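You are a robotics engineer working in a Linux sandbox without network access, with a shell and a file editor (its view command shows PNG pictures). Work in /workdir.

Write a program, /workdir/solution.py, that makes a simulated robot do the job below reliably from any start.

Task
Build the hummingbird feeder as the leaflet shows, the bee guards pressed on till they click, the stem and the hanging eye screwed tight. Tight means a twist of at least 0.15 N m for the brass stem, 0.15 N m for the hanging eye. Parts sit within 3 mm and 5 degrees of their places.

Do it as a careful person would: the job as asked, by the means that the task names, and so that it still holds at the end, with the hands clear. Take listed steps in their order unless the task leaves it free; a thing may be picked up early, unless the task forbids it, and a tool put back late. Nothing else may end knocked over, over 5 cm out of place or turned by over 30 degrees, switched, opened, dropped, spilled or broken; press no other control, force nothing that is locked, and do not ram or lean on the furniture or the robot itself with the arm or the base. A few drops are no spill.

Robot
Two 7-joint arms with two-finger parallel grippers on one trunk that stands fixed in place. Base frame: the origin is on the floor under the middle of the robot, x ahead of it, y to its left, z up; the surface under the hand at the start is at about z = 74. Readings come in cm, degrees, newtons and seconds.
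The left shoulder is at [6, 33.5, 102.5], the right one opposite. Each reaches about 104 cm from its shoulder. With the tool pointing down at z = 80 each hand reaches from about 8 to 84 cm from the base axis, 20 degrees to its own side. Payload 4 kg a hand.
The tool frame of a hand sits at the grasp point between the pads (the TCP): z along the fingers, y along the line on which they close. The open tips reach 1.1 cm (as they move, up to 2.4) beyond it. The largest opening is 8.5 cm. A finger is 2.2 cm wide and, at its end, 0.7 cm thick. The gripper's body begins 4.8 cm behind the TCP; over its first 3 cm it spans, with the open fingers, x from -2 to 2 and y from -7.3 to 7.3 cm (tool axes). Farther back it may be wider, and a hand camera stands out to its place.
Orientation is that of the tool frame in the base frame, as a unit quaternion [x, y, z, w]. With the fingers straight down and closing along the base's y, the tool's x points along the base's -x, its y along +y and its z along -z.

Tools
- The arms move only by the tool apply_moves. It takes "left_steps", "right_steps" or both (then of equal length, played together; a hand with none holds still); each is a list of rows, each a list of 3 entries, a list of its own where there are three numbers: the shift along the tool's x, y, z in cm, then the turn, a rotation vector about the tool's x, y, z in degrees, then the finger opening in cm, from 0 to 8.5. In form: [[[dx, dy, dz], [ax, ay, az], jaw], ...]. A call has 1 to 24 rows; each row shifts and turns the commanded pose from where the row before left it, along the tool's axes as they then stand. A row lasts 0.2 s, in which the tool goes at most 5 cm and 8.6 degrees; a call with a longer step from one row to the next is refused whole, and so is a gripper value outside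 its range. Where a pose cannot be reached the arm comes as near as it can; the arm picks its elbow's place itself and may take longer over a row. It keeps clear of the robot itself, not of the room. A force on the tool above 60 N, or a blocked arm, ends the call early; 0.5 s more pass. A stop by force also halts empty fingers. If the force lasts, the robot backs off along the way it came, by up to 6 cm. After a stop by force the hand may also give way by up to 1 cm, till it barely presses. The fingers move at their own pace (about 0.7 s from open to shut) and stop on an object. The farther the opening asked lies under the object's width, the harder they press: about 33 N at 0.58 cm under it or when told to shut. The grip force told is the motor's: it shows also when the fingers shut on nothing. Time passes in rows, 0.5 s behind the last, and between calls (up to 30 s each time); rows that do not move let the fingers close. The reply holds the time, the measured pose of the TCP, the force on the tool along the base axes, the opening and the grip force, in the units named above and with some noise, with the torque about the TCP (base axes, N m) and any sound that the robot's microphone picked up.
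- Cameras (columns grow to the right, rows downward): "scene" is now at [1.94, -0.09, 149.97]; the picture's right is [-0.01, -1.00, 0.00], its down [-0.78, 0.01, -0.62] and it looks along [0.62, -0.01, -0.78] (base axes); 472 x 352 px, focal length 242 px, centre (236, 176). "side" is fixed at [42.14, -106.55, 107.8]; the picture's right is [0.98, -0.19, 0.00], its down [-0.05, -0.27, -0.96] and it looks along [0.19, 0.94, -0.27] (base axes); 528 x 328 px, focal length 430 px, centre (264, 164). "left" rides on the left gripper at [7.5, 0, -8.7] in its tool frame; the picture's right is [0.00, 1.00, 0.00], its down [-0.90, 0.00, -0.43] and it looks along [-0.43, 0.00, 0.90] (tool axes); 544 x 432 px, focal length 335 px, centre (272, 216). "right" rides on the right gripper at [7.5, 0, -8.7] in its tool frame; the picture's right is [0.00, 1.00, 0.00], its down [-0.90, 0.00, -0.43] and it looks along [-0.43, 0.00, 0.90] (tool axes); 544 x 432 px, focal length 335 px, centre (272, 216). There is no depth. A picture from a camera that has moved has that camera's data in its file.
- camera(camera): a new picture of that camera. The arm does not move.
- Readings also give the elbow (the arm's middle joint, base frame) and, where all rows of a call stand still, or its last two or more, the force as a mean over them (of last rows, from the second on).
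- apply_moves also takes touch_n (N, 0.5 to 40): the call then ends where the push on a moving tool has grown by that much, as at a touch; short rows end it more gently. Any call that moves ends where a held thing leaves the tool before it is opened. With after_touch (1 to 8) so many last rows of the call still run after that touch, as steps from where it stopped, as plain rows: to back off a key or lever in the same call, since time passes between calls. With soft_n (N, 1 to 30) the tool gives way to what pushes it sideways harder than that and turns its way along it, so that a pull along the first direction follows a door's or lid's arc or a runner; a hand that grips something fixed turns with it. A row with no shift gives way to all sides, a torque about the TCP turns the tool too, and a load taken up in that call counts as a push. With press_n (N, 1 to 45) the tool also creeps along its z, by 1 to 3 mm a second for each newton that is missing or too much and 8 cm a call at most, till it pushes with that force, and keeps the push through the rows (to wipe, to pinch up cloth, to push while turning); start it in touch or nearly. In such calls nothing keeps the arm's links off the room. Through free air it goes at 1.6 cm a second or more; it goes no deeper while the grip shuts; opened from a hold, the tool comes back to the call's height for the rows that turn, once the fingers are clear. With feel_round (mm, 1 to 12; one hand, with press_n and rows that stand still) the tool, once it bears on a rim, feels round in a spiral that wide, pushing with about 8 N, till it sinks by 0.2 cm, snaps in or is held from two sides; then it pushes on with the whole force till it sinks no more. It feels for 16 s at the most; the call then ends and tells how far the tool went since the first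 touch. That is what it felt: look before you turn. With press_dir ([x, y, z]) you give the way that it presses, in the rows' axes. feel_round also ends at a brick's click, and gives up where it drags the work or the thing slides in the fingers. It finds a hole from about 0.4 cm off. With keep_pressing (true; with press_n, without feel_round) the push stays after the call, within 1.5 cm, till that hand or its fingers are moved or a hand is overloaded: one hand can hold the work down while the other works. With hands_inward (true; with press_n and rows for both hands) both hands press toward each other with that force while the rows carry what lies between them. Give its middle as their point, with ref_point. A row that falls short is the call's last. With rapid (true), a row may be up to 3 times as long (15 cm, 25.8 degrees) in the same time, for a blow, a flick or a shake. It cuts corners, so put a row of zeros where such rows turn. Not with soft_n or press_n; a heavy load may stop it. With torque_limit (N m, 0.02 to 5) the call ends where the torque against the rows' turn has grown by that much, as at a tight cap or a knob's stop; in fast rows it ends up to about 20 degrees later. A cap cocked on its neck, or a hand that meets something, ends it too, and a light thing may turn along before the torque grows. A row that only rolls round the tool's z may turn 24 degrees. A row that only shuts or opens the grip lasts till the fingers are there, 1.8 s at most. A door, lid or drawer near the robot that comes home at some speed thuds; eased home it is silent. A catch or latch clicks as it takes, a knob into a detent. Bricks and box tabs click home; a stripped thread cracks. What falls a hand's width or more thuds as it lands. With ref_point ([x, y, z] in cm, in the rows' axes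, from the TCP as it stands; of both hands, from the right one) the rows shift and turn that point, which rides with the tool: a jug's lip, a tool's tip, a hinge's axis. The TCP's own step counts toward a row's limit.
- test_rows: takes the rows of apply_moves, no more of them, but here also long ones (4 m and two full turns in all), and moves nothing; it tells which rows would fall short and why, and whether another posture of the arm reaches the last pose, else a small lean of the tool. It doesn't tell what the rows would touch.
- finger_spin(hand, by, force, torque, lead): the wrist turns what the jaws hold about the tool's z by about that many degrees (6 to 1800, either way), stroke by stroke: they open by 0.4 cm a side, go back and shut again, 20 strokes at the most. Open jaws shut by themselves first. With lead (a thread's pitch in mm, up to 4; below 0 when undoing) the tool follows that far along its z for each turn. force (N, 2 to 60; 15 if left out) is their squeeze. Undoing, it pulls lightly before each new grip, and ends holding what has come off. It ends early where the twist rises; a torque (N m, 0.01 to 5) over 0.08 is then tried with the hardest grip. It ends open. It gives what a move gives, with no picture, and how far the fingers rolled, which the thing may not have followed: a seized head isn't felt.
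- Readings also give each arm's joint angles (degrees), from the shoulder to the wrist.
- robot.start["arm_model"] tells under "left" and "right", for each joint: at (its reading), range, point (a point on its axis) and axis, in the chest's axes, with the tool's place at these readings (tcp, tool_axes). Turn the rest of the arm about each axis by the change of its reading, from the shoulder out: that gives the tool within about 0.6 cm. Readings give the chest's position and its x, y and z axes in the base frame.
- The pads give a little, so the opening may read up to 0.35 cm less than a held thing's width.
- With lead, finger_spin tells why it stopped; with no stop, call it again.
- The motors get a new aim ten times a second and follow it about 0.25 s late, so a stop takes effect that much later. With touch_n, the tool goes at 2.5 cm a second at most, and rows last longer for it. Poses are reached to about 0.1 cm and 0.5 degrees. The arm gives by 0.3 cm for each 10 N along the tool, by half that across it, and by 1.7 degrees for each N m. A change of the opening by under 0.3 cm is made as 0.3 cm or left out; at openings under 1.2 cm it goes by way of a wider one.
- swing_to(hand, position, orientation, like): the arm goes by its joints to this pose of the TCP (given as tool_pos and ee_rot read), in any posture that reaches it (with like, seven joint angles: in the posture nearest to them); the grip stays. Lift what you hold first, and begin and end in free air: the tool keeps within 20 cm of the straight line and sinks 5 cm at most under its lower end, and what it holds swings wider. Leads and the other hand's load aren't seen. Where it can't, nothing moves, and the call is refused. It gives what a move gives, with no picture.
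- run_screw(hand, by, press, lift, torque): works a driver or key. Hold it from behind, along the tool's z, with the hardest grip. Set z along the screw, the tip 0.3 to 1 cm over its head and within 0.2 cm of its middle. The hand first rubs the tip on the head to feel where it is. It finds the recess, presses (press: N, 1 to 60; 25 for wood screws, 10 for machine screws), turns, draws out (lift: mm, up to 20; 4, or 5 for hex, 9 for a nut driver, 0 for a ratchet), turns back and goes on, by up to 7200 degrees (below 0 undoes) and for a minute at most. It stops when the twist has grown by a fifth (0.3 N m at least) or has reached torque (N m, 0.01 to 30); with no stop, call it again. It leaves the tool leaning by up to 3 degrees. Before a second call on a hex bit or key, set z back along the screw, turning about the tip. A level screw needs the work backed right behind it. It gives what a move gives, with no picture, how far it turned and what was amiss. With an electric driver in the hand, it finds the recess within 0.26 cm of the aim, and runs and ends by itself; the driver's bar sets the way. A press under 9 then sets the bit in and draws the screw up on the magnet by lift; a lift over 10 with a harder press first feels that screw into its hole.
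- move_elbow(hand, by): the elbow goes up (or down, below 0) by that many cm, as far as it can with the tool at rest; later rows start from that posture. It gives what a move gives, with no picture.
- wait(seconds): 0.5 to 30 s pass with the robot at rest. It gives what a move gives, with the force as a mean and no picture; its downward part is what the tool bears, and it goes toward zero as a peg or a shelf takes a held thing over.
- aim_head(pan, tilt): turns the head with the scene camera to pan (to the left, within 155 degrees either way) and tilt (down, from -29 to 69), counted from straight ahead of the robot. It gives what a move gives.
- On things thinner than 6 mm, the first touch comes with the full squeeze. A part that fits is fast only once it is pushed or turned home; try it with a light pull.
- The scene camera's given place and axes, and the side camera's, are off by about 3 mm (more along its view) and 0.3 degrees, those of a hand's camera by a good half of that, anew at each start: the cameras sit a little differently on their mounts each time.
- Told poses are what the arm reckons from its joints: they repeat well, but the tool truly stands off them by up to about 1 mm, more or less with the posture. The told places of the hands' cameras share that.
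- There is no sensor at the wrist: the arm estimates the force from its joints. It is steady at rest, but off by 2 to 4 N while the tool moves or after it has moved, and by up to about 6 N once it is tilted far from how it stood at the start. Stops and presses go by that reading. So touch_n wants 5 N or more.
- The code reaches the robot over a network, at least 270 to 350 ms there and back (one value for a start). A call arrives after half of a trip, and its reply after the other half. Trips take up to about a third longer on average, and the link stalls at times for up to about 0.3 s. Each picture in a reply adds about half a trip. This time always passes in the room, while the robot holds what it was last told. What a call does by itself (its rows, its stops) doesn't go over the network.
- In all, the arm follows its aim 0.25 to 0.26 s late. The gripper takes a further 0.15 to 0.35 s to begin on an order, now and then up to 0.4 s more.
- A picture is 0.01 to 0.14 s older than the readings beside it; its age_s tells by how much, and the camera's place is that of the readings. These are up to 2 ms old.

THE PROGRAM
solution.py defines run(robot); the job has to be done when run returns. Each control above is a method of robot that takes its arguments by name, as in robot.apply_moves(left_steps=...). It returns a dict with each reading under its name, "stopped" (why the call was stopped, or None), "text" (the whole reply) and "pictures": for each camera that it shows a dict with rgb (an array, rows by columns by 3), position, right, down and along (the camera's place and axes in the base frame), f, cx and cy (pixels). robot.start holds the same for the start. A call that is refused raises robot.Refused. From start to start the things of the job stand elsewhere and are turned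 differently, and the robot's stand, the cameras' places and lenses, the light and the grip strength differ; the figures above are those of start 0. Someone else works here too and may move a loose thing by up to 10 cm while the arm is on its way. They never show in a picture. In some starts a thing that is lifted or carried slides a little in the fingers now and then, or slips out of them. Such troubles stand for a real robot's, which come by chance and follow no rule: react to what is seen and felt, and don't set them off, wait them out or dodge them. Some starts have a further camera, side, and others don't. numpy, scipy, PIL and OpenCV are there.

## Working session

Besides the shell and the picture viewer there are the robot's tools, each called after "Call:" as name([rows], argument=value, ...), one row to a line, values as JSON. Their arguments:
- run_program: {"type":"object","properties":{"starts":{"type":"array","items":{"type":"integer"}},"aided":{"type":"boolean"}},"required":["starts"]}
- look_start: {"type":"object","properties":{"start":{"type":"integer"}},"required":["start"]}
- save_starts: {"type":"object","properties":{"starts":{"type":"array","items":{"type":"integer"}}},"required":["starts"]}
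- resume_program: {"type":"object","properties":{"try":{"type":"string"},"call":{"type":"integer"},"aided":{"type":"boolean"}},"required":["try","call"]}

Start 0 reads:
time: 0.0
left_tool_pos: [51.83, 16.24, 100.8]
left_ee_rot: [0.0, 1.0, 0.0, 0.0]
left_wrist_force: [0.0, 0.0, 0.0]
left_moment: [0.0, 0.0, 0.0]
left_width: 8.51
left_grip_force: 0.2
left_joint angles: [3.2, 28.9, -27.4, 78.8, 13.3, 75.6, 149.0]
left_elbow: [26.1, 32.51, 139.51]
right_tool_pos: [52.41, -34.4, 98.45]
right_ee_rot: [0.0, 1.0, 0.0, 0.001]
right_wrist_force: [0.0, 0.0, 0.0]
right_moment: [0.0, 0.0, 0.0]
right_width: 8.51
right_grip_force: 0.1
right_joint angles: [-38.5, 38.8, -64.9, 85.9, 35.5, 77.8, 151.0]
right_elbow: [25.7, -49.8, 135.61]
chest position: [-0.01, -0.0, 102.48]
chest axes: [[1.0, -0.0002, 0.0], [0.0002, 1.0, 0.0], [0.0, 0.0, 1.0]]
head pan, tilt: [-0.7, 51.7]
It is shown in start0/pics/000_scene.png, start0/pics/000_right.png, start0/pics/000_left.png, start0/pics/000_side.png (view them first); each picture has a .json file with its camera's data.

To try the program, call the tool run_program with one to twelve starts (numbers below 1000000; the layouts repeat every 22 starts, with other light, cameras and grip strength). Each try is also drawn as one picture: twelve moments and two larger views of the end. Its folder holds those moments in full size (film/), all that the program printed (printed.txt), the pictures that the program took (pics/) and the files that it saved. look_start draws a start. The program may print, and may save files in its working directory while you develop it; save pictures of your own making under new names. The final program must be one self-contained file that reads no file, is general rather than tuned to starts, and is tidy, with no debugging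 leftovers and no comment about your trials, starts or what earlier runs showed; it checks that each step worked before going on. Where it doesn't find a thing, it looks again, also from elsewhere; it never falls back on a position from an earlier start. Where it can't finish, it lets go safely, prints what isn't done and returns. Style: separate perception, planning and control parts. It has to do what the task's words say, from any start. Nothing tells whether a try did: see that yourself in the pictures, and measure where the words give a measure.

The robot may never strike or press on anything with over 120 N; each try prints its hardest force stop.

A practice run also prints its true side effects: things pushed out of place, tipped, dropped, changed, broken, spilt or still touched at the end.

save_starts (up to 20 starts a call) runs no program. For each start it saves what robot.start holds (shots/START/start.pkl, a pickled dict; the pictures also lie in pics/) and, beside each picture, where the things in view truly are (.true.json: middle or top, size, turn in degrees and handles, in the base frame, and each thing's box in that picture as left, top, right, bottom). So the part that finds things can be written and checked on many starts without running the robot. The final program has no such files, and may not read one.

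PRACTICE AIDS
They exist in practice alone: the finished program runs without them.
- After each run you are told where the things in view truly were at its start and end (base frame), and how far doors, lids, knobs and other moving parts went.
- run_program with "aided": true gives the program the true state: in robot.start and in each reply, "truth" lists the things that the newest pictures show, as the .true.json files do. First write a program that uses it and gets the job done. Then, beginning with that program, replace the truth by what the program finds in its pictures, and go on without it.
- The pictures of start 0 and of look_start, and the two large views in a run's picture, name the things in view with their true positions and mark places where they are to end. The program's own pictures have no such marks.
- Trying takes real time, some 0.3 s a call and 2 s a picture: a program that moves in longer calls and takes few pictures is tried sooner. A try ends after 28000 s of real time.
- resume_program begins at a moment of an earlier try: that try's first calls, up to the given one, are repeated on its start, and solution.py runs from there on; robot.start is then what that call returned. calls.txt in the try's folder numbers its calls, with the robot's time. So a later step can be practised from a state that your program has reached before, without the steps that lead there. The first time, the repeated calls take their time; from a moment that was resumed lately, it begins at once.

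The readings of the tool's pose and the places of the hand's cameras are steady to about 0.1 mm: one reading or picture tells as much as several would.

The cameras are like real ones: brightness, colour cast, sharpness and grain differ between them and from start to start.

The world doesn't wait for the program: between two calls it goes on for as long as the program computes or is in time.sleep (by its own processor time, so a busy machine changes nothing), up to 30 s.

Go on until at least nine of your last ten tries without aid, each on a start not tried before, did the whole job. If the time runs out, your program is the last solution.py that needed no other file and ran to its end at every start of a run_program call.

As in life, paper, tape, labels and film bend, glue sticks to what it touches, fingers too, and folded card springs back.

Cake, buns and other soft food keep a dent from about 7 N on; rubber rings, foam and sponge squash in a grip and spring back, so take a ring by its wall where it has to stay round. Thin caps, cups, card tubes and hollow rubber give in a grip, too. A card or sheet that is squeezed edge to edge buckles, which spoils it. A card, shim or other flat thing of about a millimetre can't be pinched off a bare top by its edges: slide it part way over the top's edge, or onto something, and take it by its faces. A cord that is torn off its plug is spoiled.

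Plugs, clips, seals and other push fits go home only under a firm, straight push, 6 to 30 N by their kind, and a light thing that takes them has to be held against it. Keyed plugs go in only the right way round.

```bash
cd /workdir; ls -laR . | head -60; cat start0/pics/*.json; nproc; free -g; python3 -c "import sys, numpy, scipy, cv2, PIL; print(sys.version, numpy.__version__, scipy.__version__, cv2.__version__, PIL.__version__)"
```

```text
.:
total 16
drwxr-xr-x  4 agent agent 4096 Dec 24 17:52 .
drwxr-xr-x 22 root  root  4096 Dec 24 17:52 ..
drwxr-xr-x  2 agent agent 4096 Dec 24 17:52 pics
drwxr-xr-x  3 agent agent 4096 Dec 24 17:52 start0

./pics:
total 8
drwxr-xr-x 2 agent agent 4096 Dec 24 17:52 .
drwxr-xr-x 4 agent agent 4096 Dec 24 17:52 ..

./start0:
total 12
drwxr-xr-x 3 agent agent 4096 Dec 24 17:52 .
drwxr-xr-x 4 agent agent 4096 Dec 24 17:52 ..
drwxr-xr-x 2 agent agent 4096 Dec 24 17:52 pics

./start0/pics:
total 1172
drwxr-xr-x 2 agent agent   4096 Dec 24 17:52 .
drwxr-xr-x 3 agent agent   4096 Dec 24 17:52 ..
-rw-r--r-- 1 agent agent    193 Jan  1  1970 000_left.json
-rw-r--r-- 1 agent agent 343928 Jan  1  1970 000_left.png
-rw-r--r-- 1 agent agent    193 Jan  1  1970 000_right.json
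-rw-r--r-- 1 agent agent 264410 Jan  1  1970 000_right.png
-rw-r--r-- 1 agent agent    196 Jan  1  1970 000_scene.json
-rw-r--r-- 1 agent agent 273721 Jan  1  1970 000_scene.png
-rw-r--r-- 1 agent agent    197 Jan  1  1970 000_side.json
-rw-r--r-- 1 agent agent 288058 Jan  1  1970 000_side.png
{"position": [44.34, 16.24, 109.57], "right": [0.0001, 1.0, 0.0007], "down": [0.9029, -0.0004, 0.4299], "along": [0.4299, 0.0007, -0.9029], "f": 334.6, "cx": 272.0, "cy": 216.0, "age_s": 0.022}{"position": [44.98, -34.37, 107.22], "right": [-0.0002, 1.0, 0.0007], "down": [0.9024, -0.0001, 0.431], "along": [0.431, 0.0007, -0.9024], "f": 334.6, "cx": 272.0, "cy": 216.0, "age_s": 0.031}{"position": [1.94, -0.09, 149.97], "right": [-0.0118, -0.9999, 0.0], "down": [-0.7847, 0.0092, -0.6198], "along": [0.6198, -0.0073, -0.7847], "f": 241.5, "cx": 236.0, "cy": 176.0, "age_s": 0.035}{"position": [42.14, -106.55, 107.8], "right": [0.9808, -0.1949, 0.0], "down": [-0.0528, -0.2657, -0.9626], "along": [0.1876, 0.9442, -0.2709], "f": 430.4, "cx": 264.0, "cy": 164.0, "age_s": 0.096}2
               total        used        free      shared  buff/cache   available
Mem:               3           0           3           0           0           3
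Swap:              0           0           0
3.13.15 (main, Aug  5 2026, 12:25:43) [GCC 15.3.0] 2.3.5 1.16.1 4.12.0 12.3.0
```

View /workdir/start0/pics/000_scene.png

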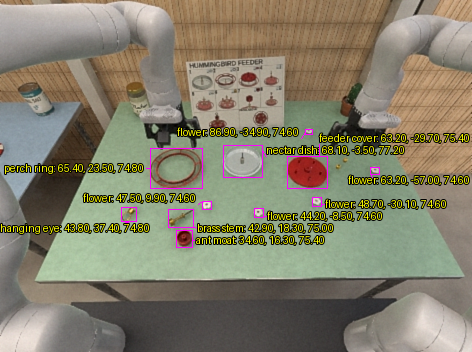

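View /workdir/start0/pics/000_right.png

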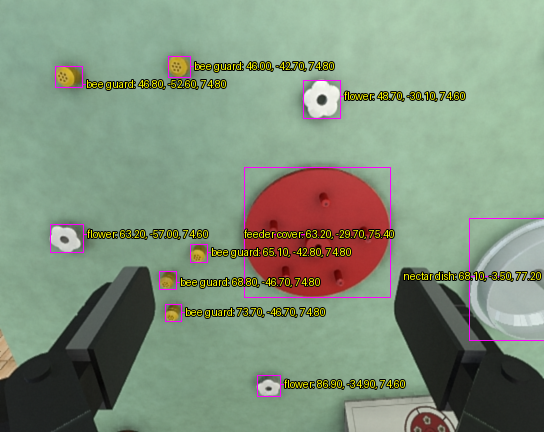

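View /workdir/start0/pics/000_left.png

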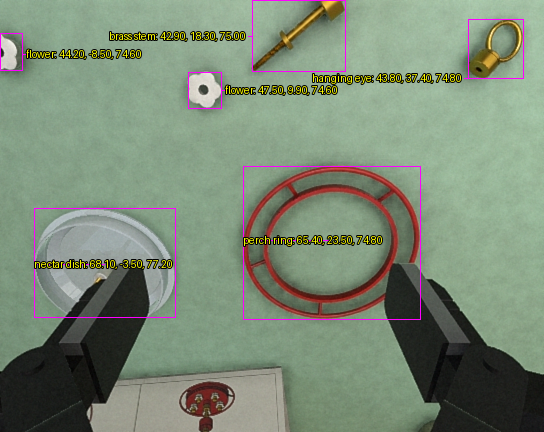

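View /workdir/start0/pics/000_side.png

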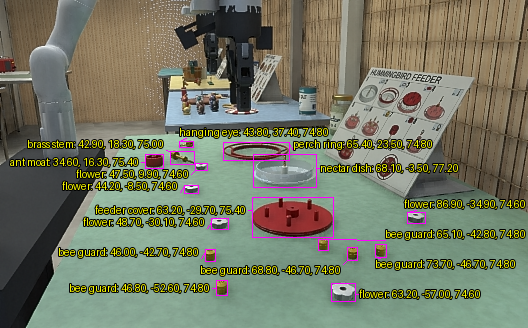

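Call:
save_starts(starts=[0,1,2,3,4,5,6,7,8,9,10,11,12,13,14,15,16,17,18,19])

```text
shots/0: start.pkl, pics/000_scene.true.json, pics/000_right.true.json, pics/000_left.true.json, pics/000_side.true.json
shots/1: start.pkl, pics/000_scene.true.json, pics/000_right.true.json, pics/000_left.true.json, pics/000_side.true.json
shots/2: start.pkl, pics/000_scene.true.json, pics/000_right.true.json, pics/000_left.true.json, pics/000_side.true.json
shots/3: start.pkl, pics/000_scene.true.json, pics/000_right.true.json, pics/000_left.true.json, pics/000_side.true.json
shots/4: start.pkl, pics/000_scene.true.json, pics/000_right.true.json, pics/000_left.true.json, pics/000_side.true.json
shots/5: start.pkl, pics/000_scene.true.json, pics/000_right.true.json, pics/000_left.true.json, pics/000_side.true.json
shots/6: start.pkl, pics/000_scene.true.json, pics/000_right.true.json, pics/000_left.true.json, pics/000_side.true.json
shots/7: start.pkl, pics/000_scene.true.json, pics/000_right.true.json, pics/000_left.true.json, pics/000_side.true.json
shots/8: start.pkl, pics/000_scene.true.json, pics/000_right.true.json, pics/000_left.true.json, pics/000_side.true.json
shots/9: start.pkl, pics/000_scene.true.json, pics/000_right.true.json, pics/000_left.true.json, pics/000_side.true.json
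shots/10: start.pkl, pics/000_scene.true.json, pics/000_right.true.json, pics/000_left.true.json, pics/000_side.true.json
shots/11: start.pkl, pics/000_scene.true.json, pics/000_right.true.json, pics/000_left.true.json, pics/000_side.true.json
shots/12: start.pkl, pics/000_scene.true.json, pics/000_right.true.json, pics/000_left.true.json, pics/000_side.true.json
shots/13: start.pkl, pics/000_scene.true.json, pics/000_right.true.json, pics/000_left.true.json, pics/000_side.true.json
shots/14: start.pkl, pics/000_scene.true.json, pics/000_right.true.json, pics/000_left.true.json, pics/000_side.true.json
shots/15: start.pkl, pics/000_scene.true.json, pics/000_right.true.json, pics/000_left.true.json, pics/000_side.true.json
shots/16: start.pkl, pics/000_scene.true.json, pics/000_right.true.json, pics/000_left.true.json, pics/000_side.true.json
shots/17: start.pkl, pics/000_scene.true.json, pics/000_right.true.json, pics/000_left.true.json, pics/000_side.true.json
shots/18: start.pkl, pics/000_scene.true.json, pics/000_right.true.json, pics/000_left.true.json, pics/000_side.true.json
shots/19: start.pkl, pics/000_scene.true.json, pics/000_right.true.json, pics/000_left.true.json, pics/000_side.true.json
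```

```bash
cd /workdir; ls shots/0 shots/0/pics; for f in shots/0/pics/*.true.json; do echo $f; cat $f; echo; done; python3 -c "
import pickle
s=pickle.load(open('shots/0/start.pkl','rb'))
for k,v in s.items():
    if k=='pictures':
        for c,p in v.items(): print(c,{a:(b if a!='rgb' else b.shape) for a,b in p.items()})
    else: print(k,':',v)
"
```

```text
shots/0:
pics
start.pkl

shots/0/pics:
000_left.json
000_left.png
000_left.true.json
000_right.json
000_right.png
000_right.true.json
000_scene.json
000_scene.png
000_scene.true.json
000_side.json
000_side.png
000_side.true.json
shots/0/pics/000_left.true.json
{"time_s": 0.0, "things": [{"name": "nectar dish", "centre": [68.1, -3.5, 77.2], "size": [16.2, 16.2, 6.4], "yaw": 57.0, "tilt": 0, "foot_top_z": [74.0, 80.4], "box": [34, 208, 175, 317]}, {"name": "perch ring", "centre": [65.4, 23.5, 74.8], "size": [21.2, 21.2, 1.7], "yaw": -76.0, "tilt": 0, "foot_top_z": [74.0, 75.7], "box": [243, 166, 420, 319]}, {"name": "feeder cover", "centre": [63.2, -29.7, 75.4], "size": [15.9, 15.9, 2.9], "yaw": -166.0, "tilt": 0, "foot_top_z": [74.0, 76.9]}, {"name": "flower", "centre": [47.5, 9.9, 74.6], "size": [3.0, 2.9, 1.2], "yaw": 104.0, "tilt": 0, "foot_top_z": [74.0, 75.2], "box": [188, 72, 221, 108]}, {"name": "flower", "centre": [86.9, -34.9, 74.6], "size": [3.0, 2.9, 1.2], "yaw": 130.0, "tilt": 0, "foot_top_z": [74.0, 75.2]}, {"name": "flower", "centre": [63.2, -57.0, 74.6], "size": [3.0, 2.9, 1.2], "yaw": 154.0, "tilt": 0, "foot_top_z": [74.0, 75.2]}, {"name": "flower", "centre": [44.2, -8.5, 74.6], "size": [3.0, 2.9, 1.2], "yaw": 125.0, "tilt": 0, "foot_top_z": [74.0, 75.2], "box": [0, 33, 22, 70]}, {"name": "flower", "centre": [48.7, -30.1, 74.6], "size": [3.0, 2.9, 1.2], "yaw": -152.0, "tilt": 0, "foot_top_z": [74.0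, 75.2]}, {"name": "ant moat", "centre": [34.6, 16.3, 75.4], "size": [4.9, 4.9, 2.8], "yaw": 140.0, "tilt": 0, "foot_top_z": [74.0, 76.8]}, {"name": "bee guard", "centre": [73.7, -46.7, 74.8], "size": [1.6, 1.6, 1.6], "yaw": 88.0, "tilt": 0, "foot_top_z": [74.0, 75.6]}, {"name": "bee guard", "centre": [46.8, -52.6, 74.8], "size": [1.6, 1.6, 1.6], "yaw": 72.0, "tilt": 0, "foot_top_z": [74.0, 75.6]}, {"name": "bee guard", "centre": [68.8, -46.7, 74.8], "size": [1.6, 1.6, 1.6], "yaw": 77.0, "tilt": 0, "foot_top_z": [74.0, 75.6]}, {"name": "bee guard", "centre": [65.1, -42.8, 74.8], "size": [1.6, 1.6, 1.6], "yaw": -21.0, "tilt": 0, "foot_top_z": [74.0, 75.6]}, {"name": "bee guard", "centre": [46.0, -42.7, 74.8], "size": [1.6, 1.6, 1.6], "yaw": 141.0, "tilt": 0, "foot_top_z": [74.0, 75.6]}, {"name": "brass stem", "centre": [42.9, 18.3, 75.0], "size": [2.6, 2.6, 9.4], "yaw": -52.0, "tilt": 95, "foot_top_z": [73.2, 76.7], "box": [252, 0, 345, 71]}, {"name": "hanging eye", "centre": [43.8, 37.4, 74.8], "size": [3.9, 2.2, 5.3], "yaw": -132.0, "tilt": 103, "foot_top_z": [73.1, 76.5], "box": [468, 19, 523, 78]}]}
shots/0/pics/000_right.true.json
{"time_s": 0.0, "things": [{"name": "nectar dish", "centre": [68.1, -3.5, 77.2], "size": [16.2, 16.2, 6.4], "yaw": 57.0, "tilt": 0, "foot_top_z": [74.0, 80.4], "box": [469, 218, 544, 340]}, {"name": "perch ring", "centre": [65.4, 23.5, 74.8], "size": [21.2, 21.2, 1.7], "yaw": -76.0, "tilt": 0, "foot_top_z": [74.0, 75.7]}, {"name": "feeder cover", "centre": [63.2, -29.7, 75.4], "size": [15.9, 15.9, 2.9], "yaw": -166.0, "tilt": 0, "foot_top_z": [74.0, 76.9], "box": [244, 167, 390, 297]}, {"name": "flower", "centre": [47.5, 9.9, 74.6], "size": [3.0, 2.9, 1.2], "yaw": 104.0, "tilt": 0, "foot_top_z": [74.0, 75.2]}, {"name": "flower", "centre": [86.9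, -34.9, 74.6], "size": [3.0, 2.9, 1.2], "yaw": 130.0, "tilt": 0, "foot_top_z": [74.0, 75.2], "box": [257, 375, 280, 396]}, {"name": "flower", "centre": [63.2, -57.0, 74.6], "size": [3.0, 2.9, 1.2], "yaw": 154.0, "tilt": 0, "foot_top_z": [74.0, 75.2], "box": [50, 224, 83, 252]}, {"name": "flower", "centre": [44.2, -8.5, 74.6], "size": [3.0, 2.9, 1.2], "yaw": 125.0, "tilt": 0, "foot_top_z": [74.0, 75.2]}, {"name": "flower", "centre": [48.7, -30.1, 74.6], "size": [3.0, 2.9, 1.2], "yaw": -152.0, "tilt": 0, "foot_top_z": [74.0, 75.2], "box": [303, 80, 340, 118]}, {"name": "ant moat", "centre": [34.6, 16.3, 75.4], "size": [4.9, 4.9, 2.8], "yaw": 140.0, "tilt": 0, "foot_top_z": [74.0, 76.8]}, {"name": "bee guard", "centre": [73.7, -46.7, 74.8], "size": [1.6, 1.6, 1.6], "yaw": 88.0, "tilt": 0, "foot_top_z": [74.0, 75.6], "box": [165, 304, 181, 321]}, {"name": "bee guard", "centre": [46.8, -52.6, 74.8], "size": [1.6, 1.6, 1.6], "yaw": 72.0, "tilt": 0, "foot_top_z": [74.0, 75.6], "box": [55, 66, 82, 87]}, {"name": "bee guard", "centre": [68.8, -46.7, 74.8], "size": [1.6, 1.6, 1.6], "yaw": 77.0, "tilt": 0, "foot_top_z": [74.0, 75.6], "box": [159, 271, 176, 289]}, {"name": "bee guard", "centre": [65.1, -42.8, 74.8], "size": [1.6, 1.6, 1.6], "yaw": -21.0, "tilt": 0, "foot_top_z": [74.0, 75.6], "box": [190, 244, 207, 262]}, {"name": "bee guard", "centre": [46.0, -42.7, 74.8], "size": [1.6, 1.6, 1.6], "yaw": 141.0, "tilt": 0, "foot_top_z": [74.0, 75.6], "box": [168, 56, 190, 77]}, {"name": "brass stem", "centre": [42.9, 18.3, 75.0], "size": [2.6, 2.6, 9.4], "yaw": -52.0, "tilt": 95, "foot_top_z": [73.2, 76.7]}, {"name": "hanging eye", "centre": [43.8, 37.4, 74.8], "size": [3.9, 2.2, 5.3], "yaw": -132.0, "tilt": 103, "foot_top_z": [73.1, 76.5]}]}
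shots/0/pics/000_scene.true.json
{"time_s": 0.0, "things": [{"name": "nectar dish", "centre": [68.1, -3.5, 77.2], "size": [16.2, 16.2, 6.4], "yaw": 57.0, "tilt": 0, "foot_top_z": [74.0, 80.4], "box": [223, 145, 262, 177]}, {"name": "perch ring", "centre": [65.4, 23.5, 74.8], "size": [21.2, 21.2, 1.7], "yaw": -76.0, "tilt": 0, "foot_top_z": [74.0, 75.7], "box": [150, 148, 202, 188]}, {"name": "feeder cover", "centre": [63.2, -29.7, 75.4], "size": [15.9, 15.9, 2.9], "yaw": -166.0, "tilt": 0, "foot_top_z": [74.0, 76.9], "box": [287, 156, 327, 188]}, {"name": "flower", "centre": [47.5, 9.9, 74.6], "size": [3.0, 2.9, 1.2], "yaw": 104.0, "tilt": 0, "foot_top_z": [74.0, 75.2], "box": [202, 201, 211, 209]}, {"name": "flower", "centre": [86.9, -34.9, 74.6], "size": [3.0, 2.9, 1.2], "yaw": 130.0, "tilt": 0, "foot_top_z": [74.0, 75.2], "box": [305, 129, 312, 134]}, {"name": "flower", "centre": [63.2, -57.0, 74.6], "size": [3.0, 2.9, 1.2], "yaw": 154.0, "tilt": 0, "foot_top_z": [74.0, 75.2], "box": [370, 167, 379, 174]}, {"name": "flower", "centre": [44.2, -8.5, 74.6], "size": [3.0, 2.9, 1.2], "yaw": 125.0, "tilt": 0, "foot_top_z": [74.0, 75.2], "box": [254, 208, 263, 217]}, {"name": "flower", "centre": [48.7, -30.1, 74.6], "size": [3.0, 2.9, 1.2], "yaw": -152.0, "tilt": 0, "foot_top_z": [74.0, 75.2], "box": [312, 197, 321, 206]}, {"name": "ant moat", "centre": [34.6, 16.3, 75.4], "size": [4.9, 4.9, 2.8], "yaw": 140.0, "tilt": 0, "foot_top_z": [74.0, 76.8], "box": [176, 230, 192, 247]}, {"name": "bee guard", "centre": [73.7, -46.7, 74.8], "size": [1.6, 1.6, 1.6], "yaw": 88.0, "tilt": 0, "foot_top_z": [74.0, 75.6]}, {"name": "bee guard", "centre": [46.8, -52.6, 74.8], "size": [1.6, 1.6, 1.6], "yaw": 72.0, "tilt": 0, "foot_top_z": [74.0, 75.6]}, {"name": "bee guard", "centre": [68.8,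 -46.7, 74.8], "size": [1.6, 1.6, 1.6], "yaw": 77.0, "tilt": 0, "foot_top_z": [74.0, 75.6]}, {"name": "bee guard", "centre": [65.1, -42.8, 74.8], "size": [1.6, 1.6, 1.6], "yaw": -21.0, "tilt": 0, "foot_top_z": [74.0, 75.6]}, {"name": "bee guard", "centre": [46.0, -42.7, 74.8], "size": [1.6, 1.6, 1.6], "yaw": 141.0, "tilt": 0, "foot_top_z": [74.0, 75.6]}, {"name": "brass stem", "centre": [42.9, 18.3, 75.0], "size": [2.6, 2.6, 9.4], "yaw": -52.0, "tilt": 95, "foot_top_z": [73.2, 76.7], "box": [168, 209, 193, 227]}, {"name": "hanging eye", "centre": [43.8, 37.4, 74.8], "size": [3.9, 2.2, 5.3], "yaw": -132.0, "tilt": 103, "foot_top_z": [73.1, 76.5], "box": [121, 207, 136, 221]}]}
shots/0/pics/000_side.true.json
{"time_s": 0.0, "things": [{"name": "nectar dish", "centre": [68.1, -3.5, 77.2], "size": [16.2, 16.2, 6.4], "yaw": 57.0, "tilt": 0, "foot_top_z": [74.0, 80.4], "box": [253, 154, 316, 187]}, {"name": "perch ring", "centre": [65.4, 23.5, 74.8], "size": [21.2, 21.2, 1.7], "yaw": -76.0, "tilt": 0, "foot_top_z": [74.0, 75.7], "box": [223, 142, 289, 160]}, {"name": "feeder cover", "centre": [63.2, -29.7, 75.4], "size": [15.9, 15.9, 2.9], "yaw": -166.0, "tilt": 0, "foot_top_z": [74.0, 76.9], "box": [252, 197, 333, 237]}, {"name": "flower", "centre": [47.5, 9.9, 74.6], "size": [3.0, 2.9, 1.2], "yaw": 104.0, "tilt": 0, "foot_top_z": [74.0, 75.2], "box": [195, 163, 207, 170]}, {"name": "flower", "centre": [86.9, -34.9, 74.6], "size": [3.0, 2.9, 1.2], "yaw": 130.0, "tilt": 0, "foot_top_z": [74.0, 75.2], "box": [407, 212, 425, 223]}, {"name": "flower", "centre": [63.2, -57.0, 74.6], "size": [3.0, 2.9, 1.2], "yaw": 154.0, "tilt": 0, "foot_top_z": [74.0, 75.2], "box": [331, 283, 355, 301]}, {"name": "flower", "centre": [44.2, -8.5, 74.6], "size": [3.0, 2.9, 1.2], "yaw": 125.0, "tilt":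 0, "foot_top_z": [74.0, 75.2], "box": [184, 185, 198, 193]}, {"name": "flower", "centre": [48.7, -30.1, 74.6], "size": [3.0, 2.9, 1.2], "yaw": -152.0, "tilt": 0, "foot_top_z": [74.0, 75.2], "box": [211, 218, 228, 229]}, {"name": "ant moat", "centre": [34.6, 16.3, 75.4], "size": [4.9, 4.9, 2.8], "yaw": 140.0, "tilt": 0, "foot_top_z": [74.0, 76.8], "box": [145, 154, 163, 168]}, {"name": "bee guard", "centre": [73.7, -46.7, 74.8], "size": [1.6, 1.6, 1.6], "yaw": 88.0, "tilt": 0, "foot_top_z": [74.0, 75.6], "box": [375, 244, 386, 257]}, {"name": "bee guard", "centre": [46.8, -52.6, 74.8], "size": [1.6, 1.6, 1.6], "yaw": 72.0, "tilt": 0, "foot_top_z": [74.0, 75.6], "box": [216, 280, 227, 295]}, {"name": "bee guard", "centre": [68.8, -46.7, 74.8], "size": [1.6, 1.6, 1.6], "yaw": 77.0, "tilt": 0, "foot_top_z": [74.0, 75.6], "box": [347, 247, 357, 260]}, {"name": "bee guard", "centre": [65.1, -42.8, 74.8], "size": [1.6, 1.6, 1.6], "yaw": -21.0, "tilt": 0, "foot_top_z": [74.0, 75.6], "box": [318, 239, 328, 250]}, {"name": "bee guard", "centre": [46.0, -42.7, 74.8], "size": [1.6, 1.6, 1.6], "yaw": 141.0, "tilt": 0, "foot_top_z": [74.0, 75.6], "box": [205, 249, 215, 261]}, {"name": "brass stem", "centre": [42.9, 18.3, 75.0], "size": [2.6, 2.6, 9.4], "yaw": -52.0, "tilt": 95, "foot_top_z": [73.2, 76.7], "box": [170, 151, 194, 164]}, {"name": "hanging eye", "centre": [43.8, 37.4, 74.8], "size": [3.9, 2.2, 5.3], "yaw": -132.0, "tilt": 103, "foot_top_z": [73.1, 76.5], "box": [179, 141, 193, 147]}]}
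stopped : None
text : time: 0.0
left_tool_pos: [51.83, 16.24, 100.8]
left_ee_rot: [0.0, 1.0, 0.0, 0.0]
left_wrist_force: [0.0, 0.0, 0.0]
left_moment: [0.0, 0.0, 0.0]
left_width: 8.51
left_grip_force: 0.2
left_joint angles: [3.2, 28.9, -27.4, 78.8, 13.3, 75.6, 149.0]
left_elbow: [26.1, 32.51, 139.51]
right_tool_pos: [52.41, -34.4, 98.45]
right_ee_rot: [0.0, 1.0, 0.0, 0.001]
right_wrist_force: [0.0, 0.0, 0.0]
right_moment: [0.0, 0.0, 0.0]
right_width: 8.51
right_grip_force: 0.1
right_joint angles: [-38.5, 38.8, -64.9, 85.9, 35.5, 77.8, 151.0]
right_elbow: [25.7, -49.8, 135.61]
chest position: [-0.01, -0.0, 102.48]
chest axes: [[1.0, -0.0002, 0.0], [0.0002, 1.0, 0.0], [0.0, 0.0, 1.0]]
head pan, tilt: [-0.7, 51.7]
time : 0.0
left_tool_pos : [51.83, 16.24, 100.8]
left_ee_rot : [0.0, 1.0, 0.0, 0.0]
left_wrist_force : [0.0, 0.0, 0.0]
left_moment : [0.0, 0.0, 0.0]
left_width : 8.51
left_grip_force : 0.2
left_joint angles : [3.2, 28.9, -27.4, 78.8, 13.3, 75.6, 149.0]
left_elbow : [26.1, 32.51, 139.51]
right_tool_pos : [52.41, -34.4, 98.45]
right_ee_rot : [0.0, 1.0, 0.0, 0.001]
right_wrist_force : [0.0, 0.0, 0.0]
right_moment : [0.0, 0.0, 0.0]
right_width : 8.51
right_grip_force : 0.1
right_joint angles : [-38.5, 38.8, -64.9, 85.9, 35.5, 77.8, 151.0]
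right_elbow : [25.7, -49.8, 135.61]
chest position : [-0.01, -0.0, 102.48]
chest axes : [[1.0, -0.0002, 0.0], [0.0002, 1.0, 0.0], [0.0, 0.0, 1.0]]
head pan, tilt : [-0.7, 51.7]
scene {'position': array([ 1.9400e+00, -9.0000e-02,  1.4997e+02]), 'right': array([-0.0118, -0.9999,  0.    ]), 'down': array([-0.7847,  0.0092, -0.6198]), 'along': array([ 0.6198, -0.0073, -0.7847]), 'f': 241.5, 'cx': 236.0, 'cy': 176.0, 'age_s': 0.035, 'rgb': (352, 472, 3)}
right {'position': array([ 44.98, -34.37, 107.22]), 'right': array([-2.e-04,  1.e+00,  7.e-04]), 'down': array([ 9.024e-01, -1.000e-04,  4.310e-01]), 'along': array([ 4.310e-01,  7.000e-04, -9.024e-01]), 'f': 334.6, 'cx': 272.0, 'cy': 216.0, 'age_s': 0.031, 'rgb': (432, 544, 3)}
left {'position': array([ 44.34,  16.24, 109.57]), 'right': array([1.e-04, 1.e+00, 7.e-04]), 'down': array([ 9.029e-01, -4.000e-04,  4.299e-01]), 'along': array([ 4.299e-01,  7.000e-04, -9.029e-01]), 'f': 334.6, 'cx': 272.0, 'cy': 216.0, 'age_s': 0.022, 'rgb': (432, 544, 3)}
side {'position': array([  42.14, -106.55,  107.8 ]), 'right': array([ 0.9808, -0.1949,  0.    ]), 'down': array([-0.0528, -0.2657, -0.9626]), 'along': array([ 0.1876,  0.9442, -0.2709]), 'f': 430.4, 'cx': 264.0, 'cy': 164.0, 'age_s': 0.096, 'rgb': (328, 528, 3)}
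arm_model : {'left': {'at': [3.17, 28.9, -27.44, 78.75, 13.29, 75.56, 149.03], 'range': [[-175.0, 175.0], [-126.0, 126.0], [-175.0, 175.0], [2.0, 145.0], [-175.0, 175.0], [-117.0, 117.0], [-175.0, 175.0]], 'point': [[6.0, 33.0, -12.84], [6.03, 33.54, 0.0], [16.22, 33.61, 18.42], [26.08, 32.5, 36.98], [43.09, 21.55, 31.91], [51.87, 16.25, 29.27], [51.86, 16.24, 12.52]], 'axis': [[0.0, 0.0, -1.0], [0.0553, 0.9985, 0.0], [0.4825, -0.0267, 0.8755], [0.452, 0.8638, -0.2227], [0.83, -0.4987, -0.2498], [0.515, 0.8572, -0.0001], [-0.0005, 0.0001, -1.0]], 'slides': [False, False, False, False, False, False, False], 'tcp': [51.85, 16.24, -1.68], 'tool_axes': [[-1.0, 0.0004, 0.0005], [0.0004, 1.0, 0.0001], [-0.0005, 0.0001, -1.0]]}, 'right': {'at': [-38.51, 38.79, -64.94, 85.94, 35.49, 77.85, 150.98], 'range': [[-175.0, 175.0], [-126.0, 126.0], [-175.0, 175.0], [2.0, 145.0], [-175.0, 175.0], [-117.0, 117.0], [-175.0, 175.0]], 'point': [[6.0, -33.0, -12.84], [5.67, -33.42, 0.0], [15.58, -42.13, 16.4], [25.71, -49.84, 33.16], [43.35, -39.46, 29.15], [52.39, -34.42, 26.93], [52.4, -34.4, 10.19]], 'axis': [[0.0, 0.0, 1.0], [0.6227, 0.7825, 0.0], [-0.4902, 0.3901, -0.7795], [-0.2887, 0.7711, 0.5674], [-0.855, -0.4743, 0.2096], [-0.4851, 0.8744, -0.0003], [-0.001, -0.0002, 1.0]], 'slides': [False, False, False, False, False, False, False], 'tcp': [52.42, -34.4, -4.02], 'tool_axes': [[-1.0, 0.0, -0.001], [0.0, 1.0, 0.0002], [0.001, 0.0002, -1.0]]}}
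```

Call:
save_starts(starts=[20,21,22,23])

```text
shots/20: start.pkl, pics/000_scene.true.json, pics/000_right.true.json, pics/000_left.true.json, pics/000_side.true.json
shots/21: start.pkl, pics/000_scene.true.json, pics/000_right.true.json, pics/000_left.true.json, pics/000_side.true.json
shots/22: start.pkl, pics/000_scene.true.json, pics/000_right.true.json, pics/000_left.true.json, pics/000_side.true.json
shots/23: start.pkl, pics/000_scene.true.json, pics/000_right.true.json, pics/000_left.true.json, pics/000_side.true.json
```

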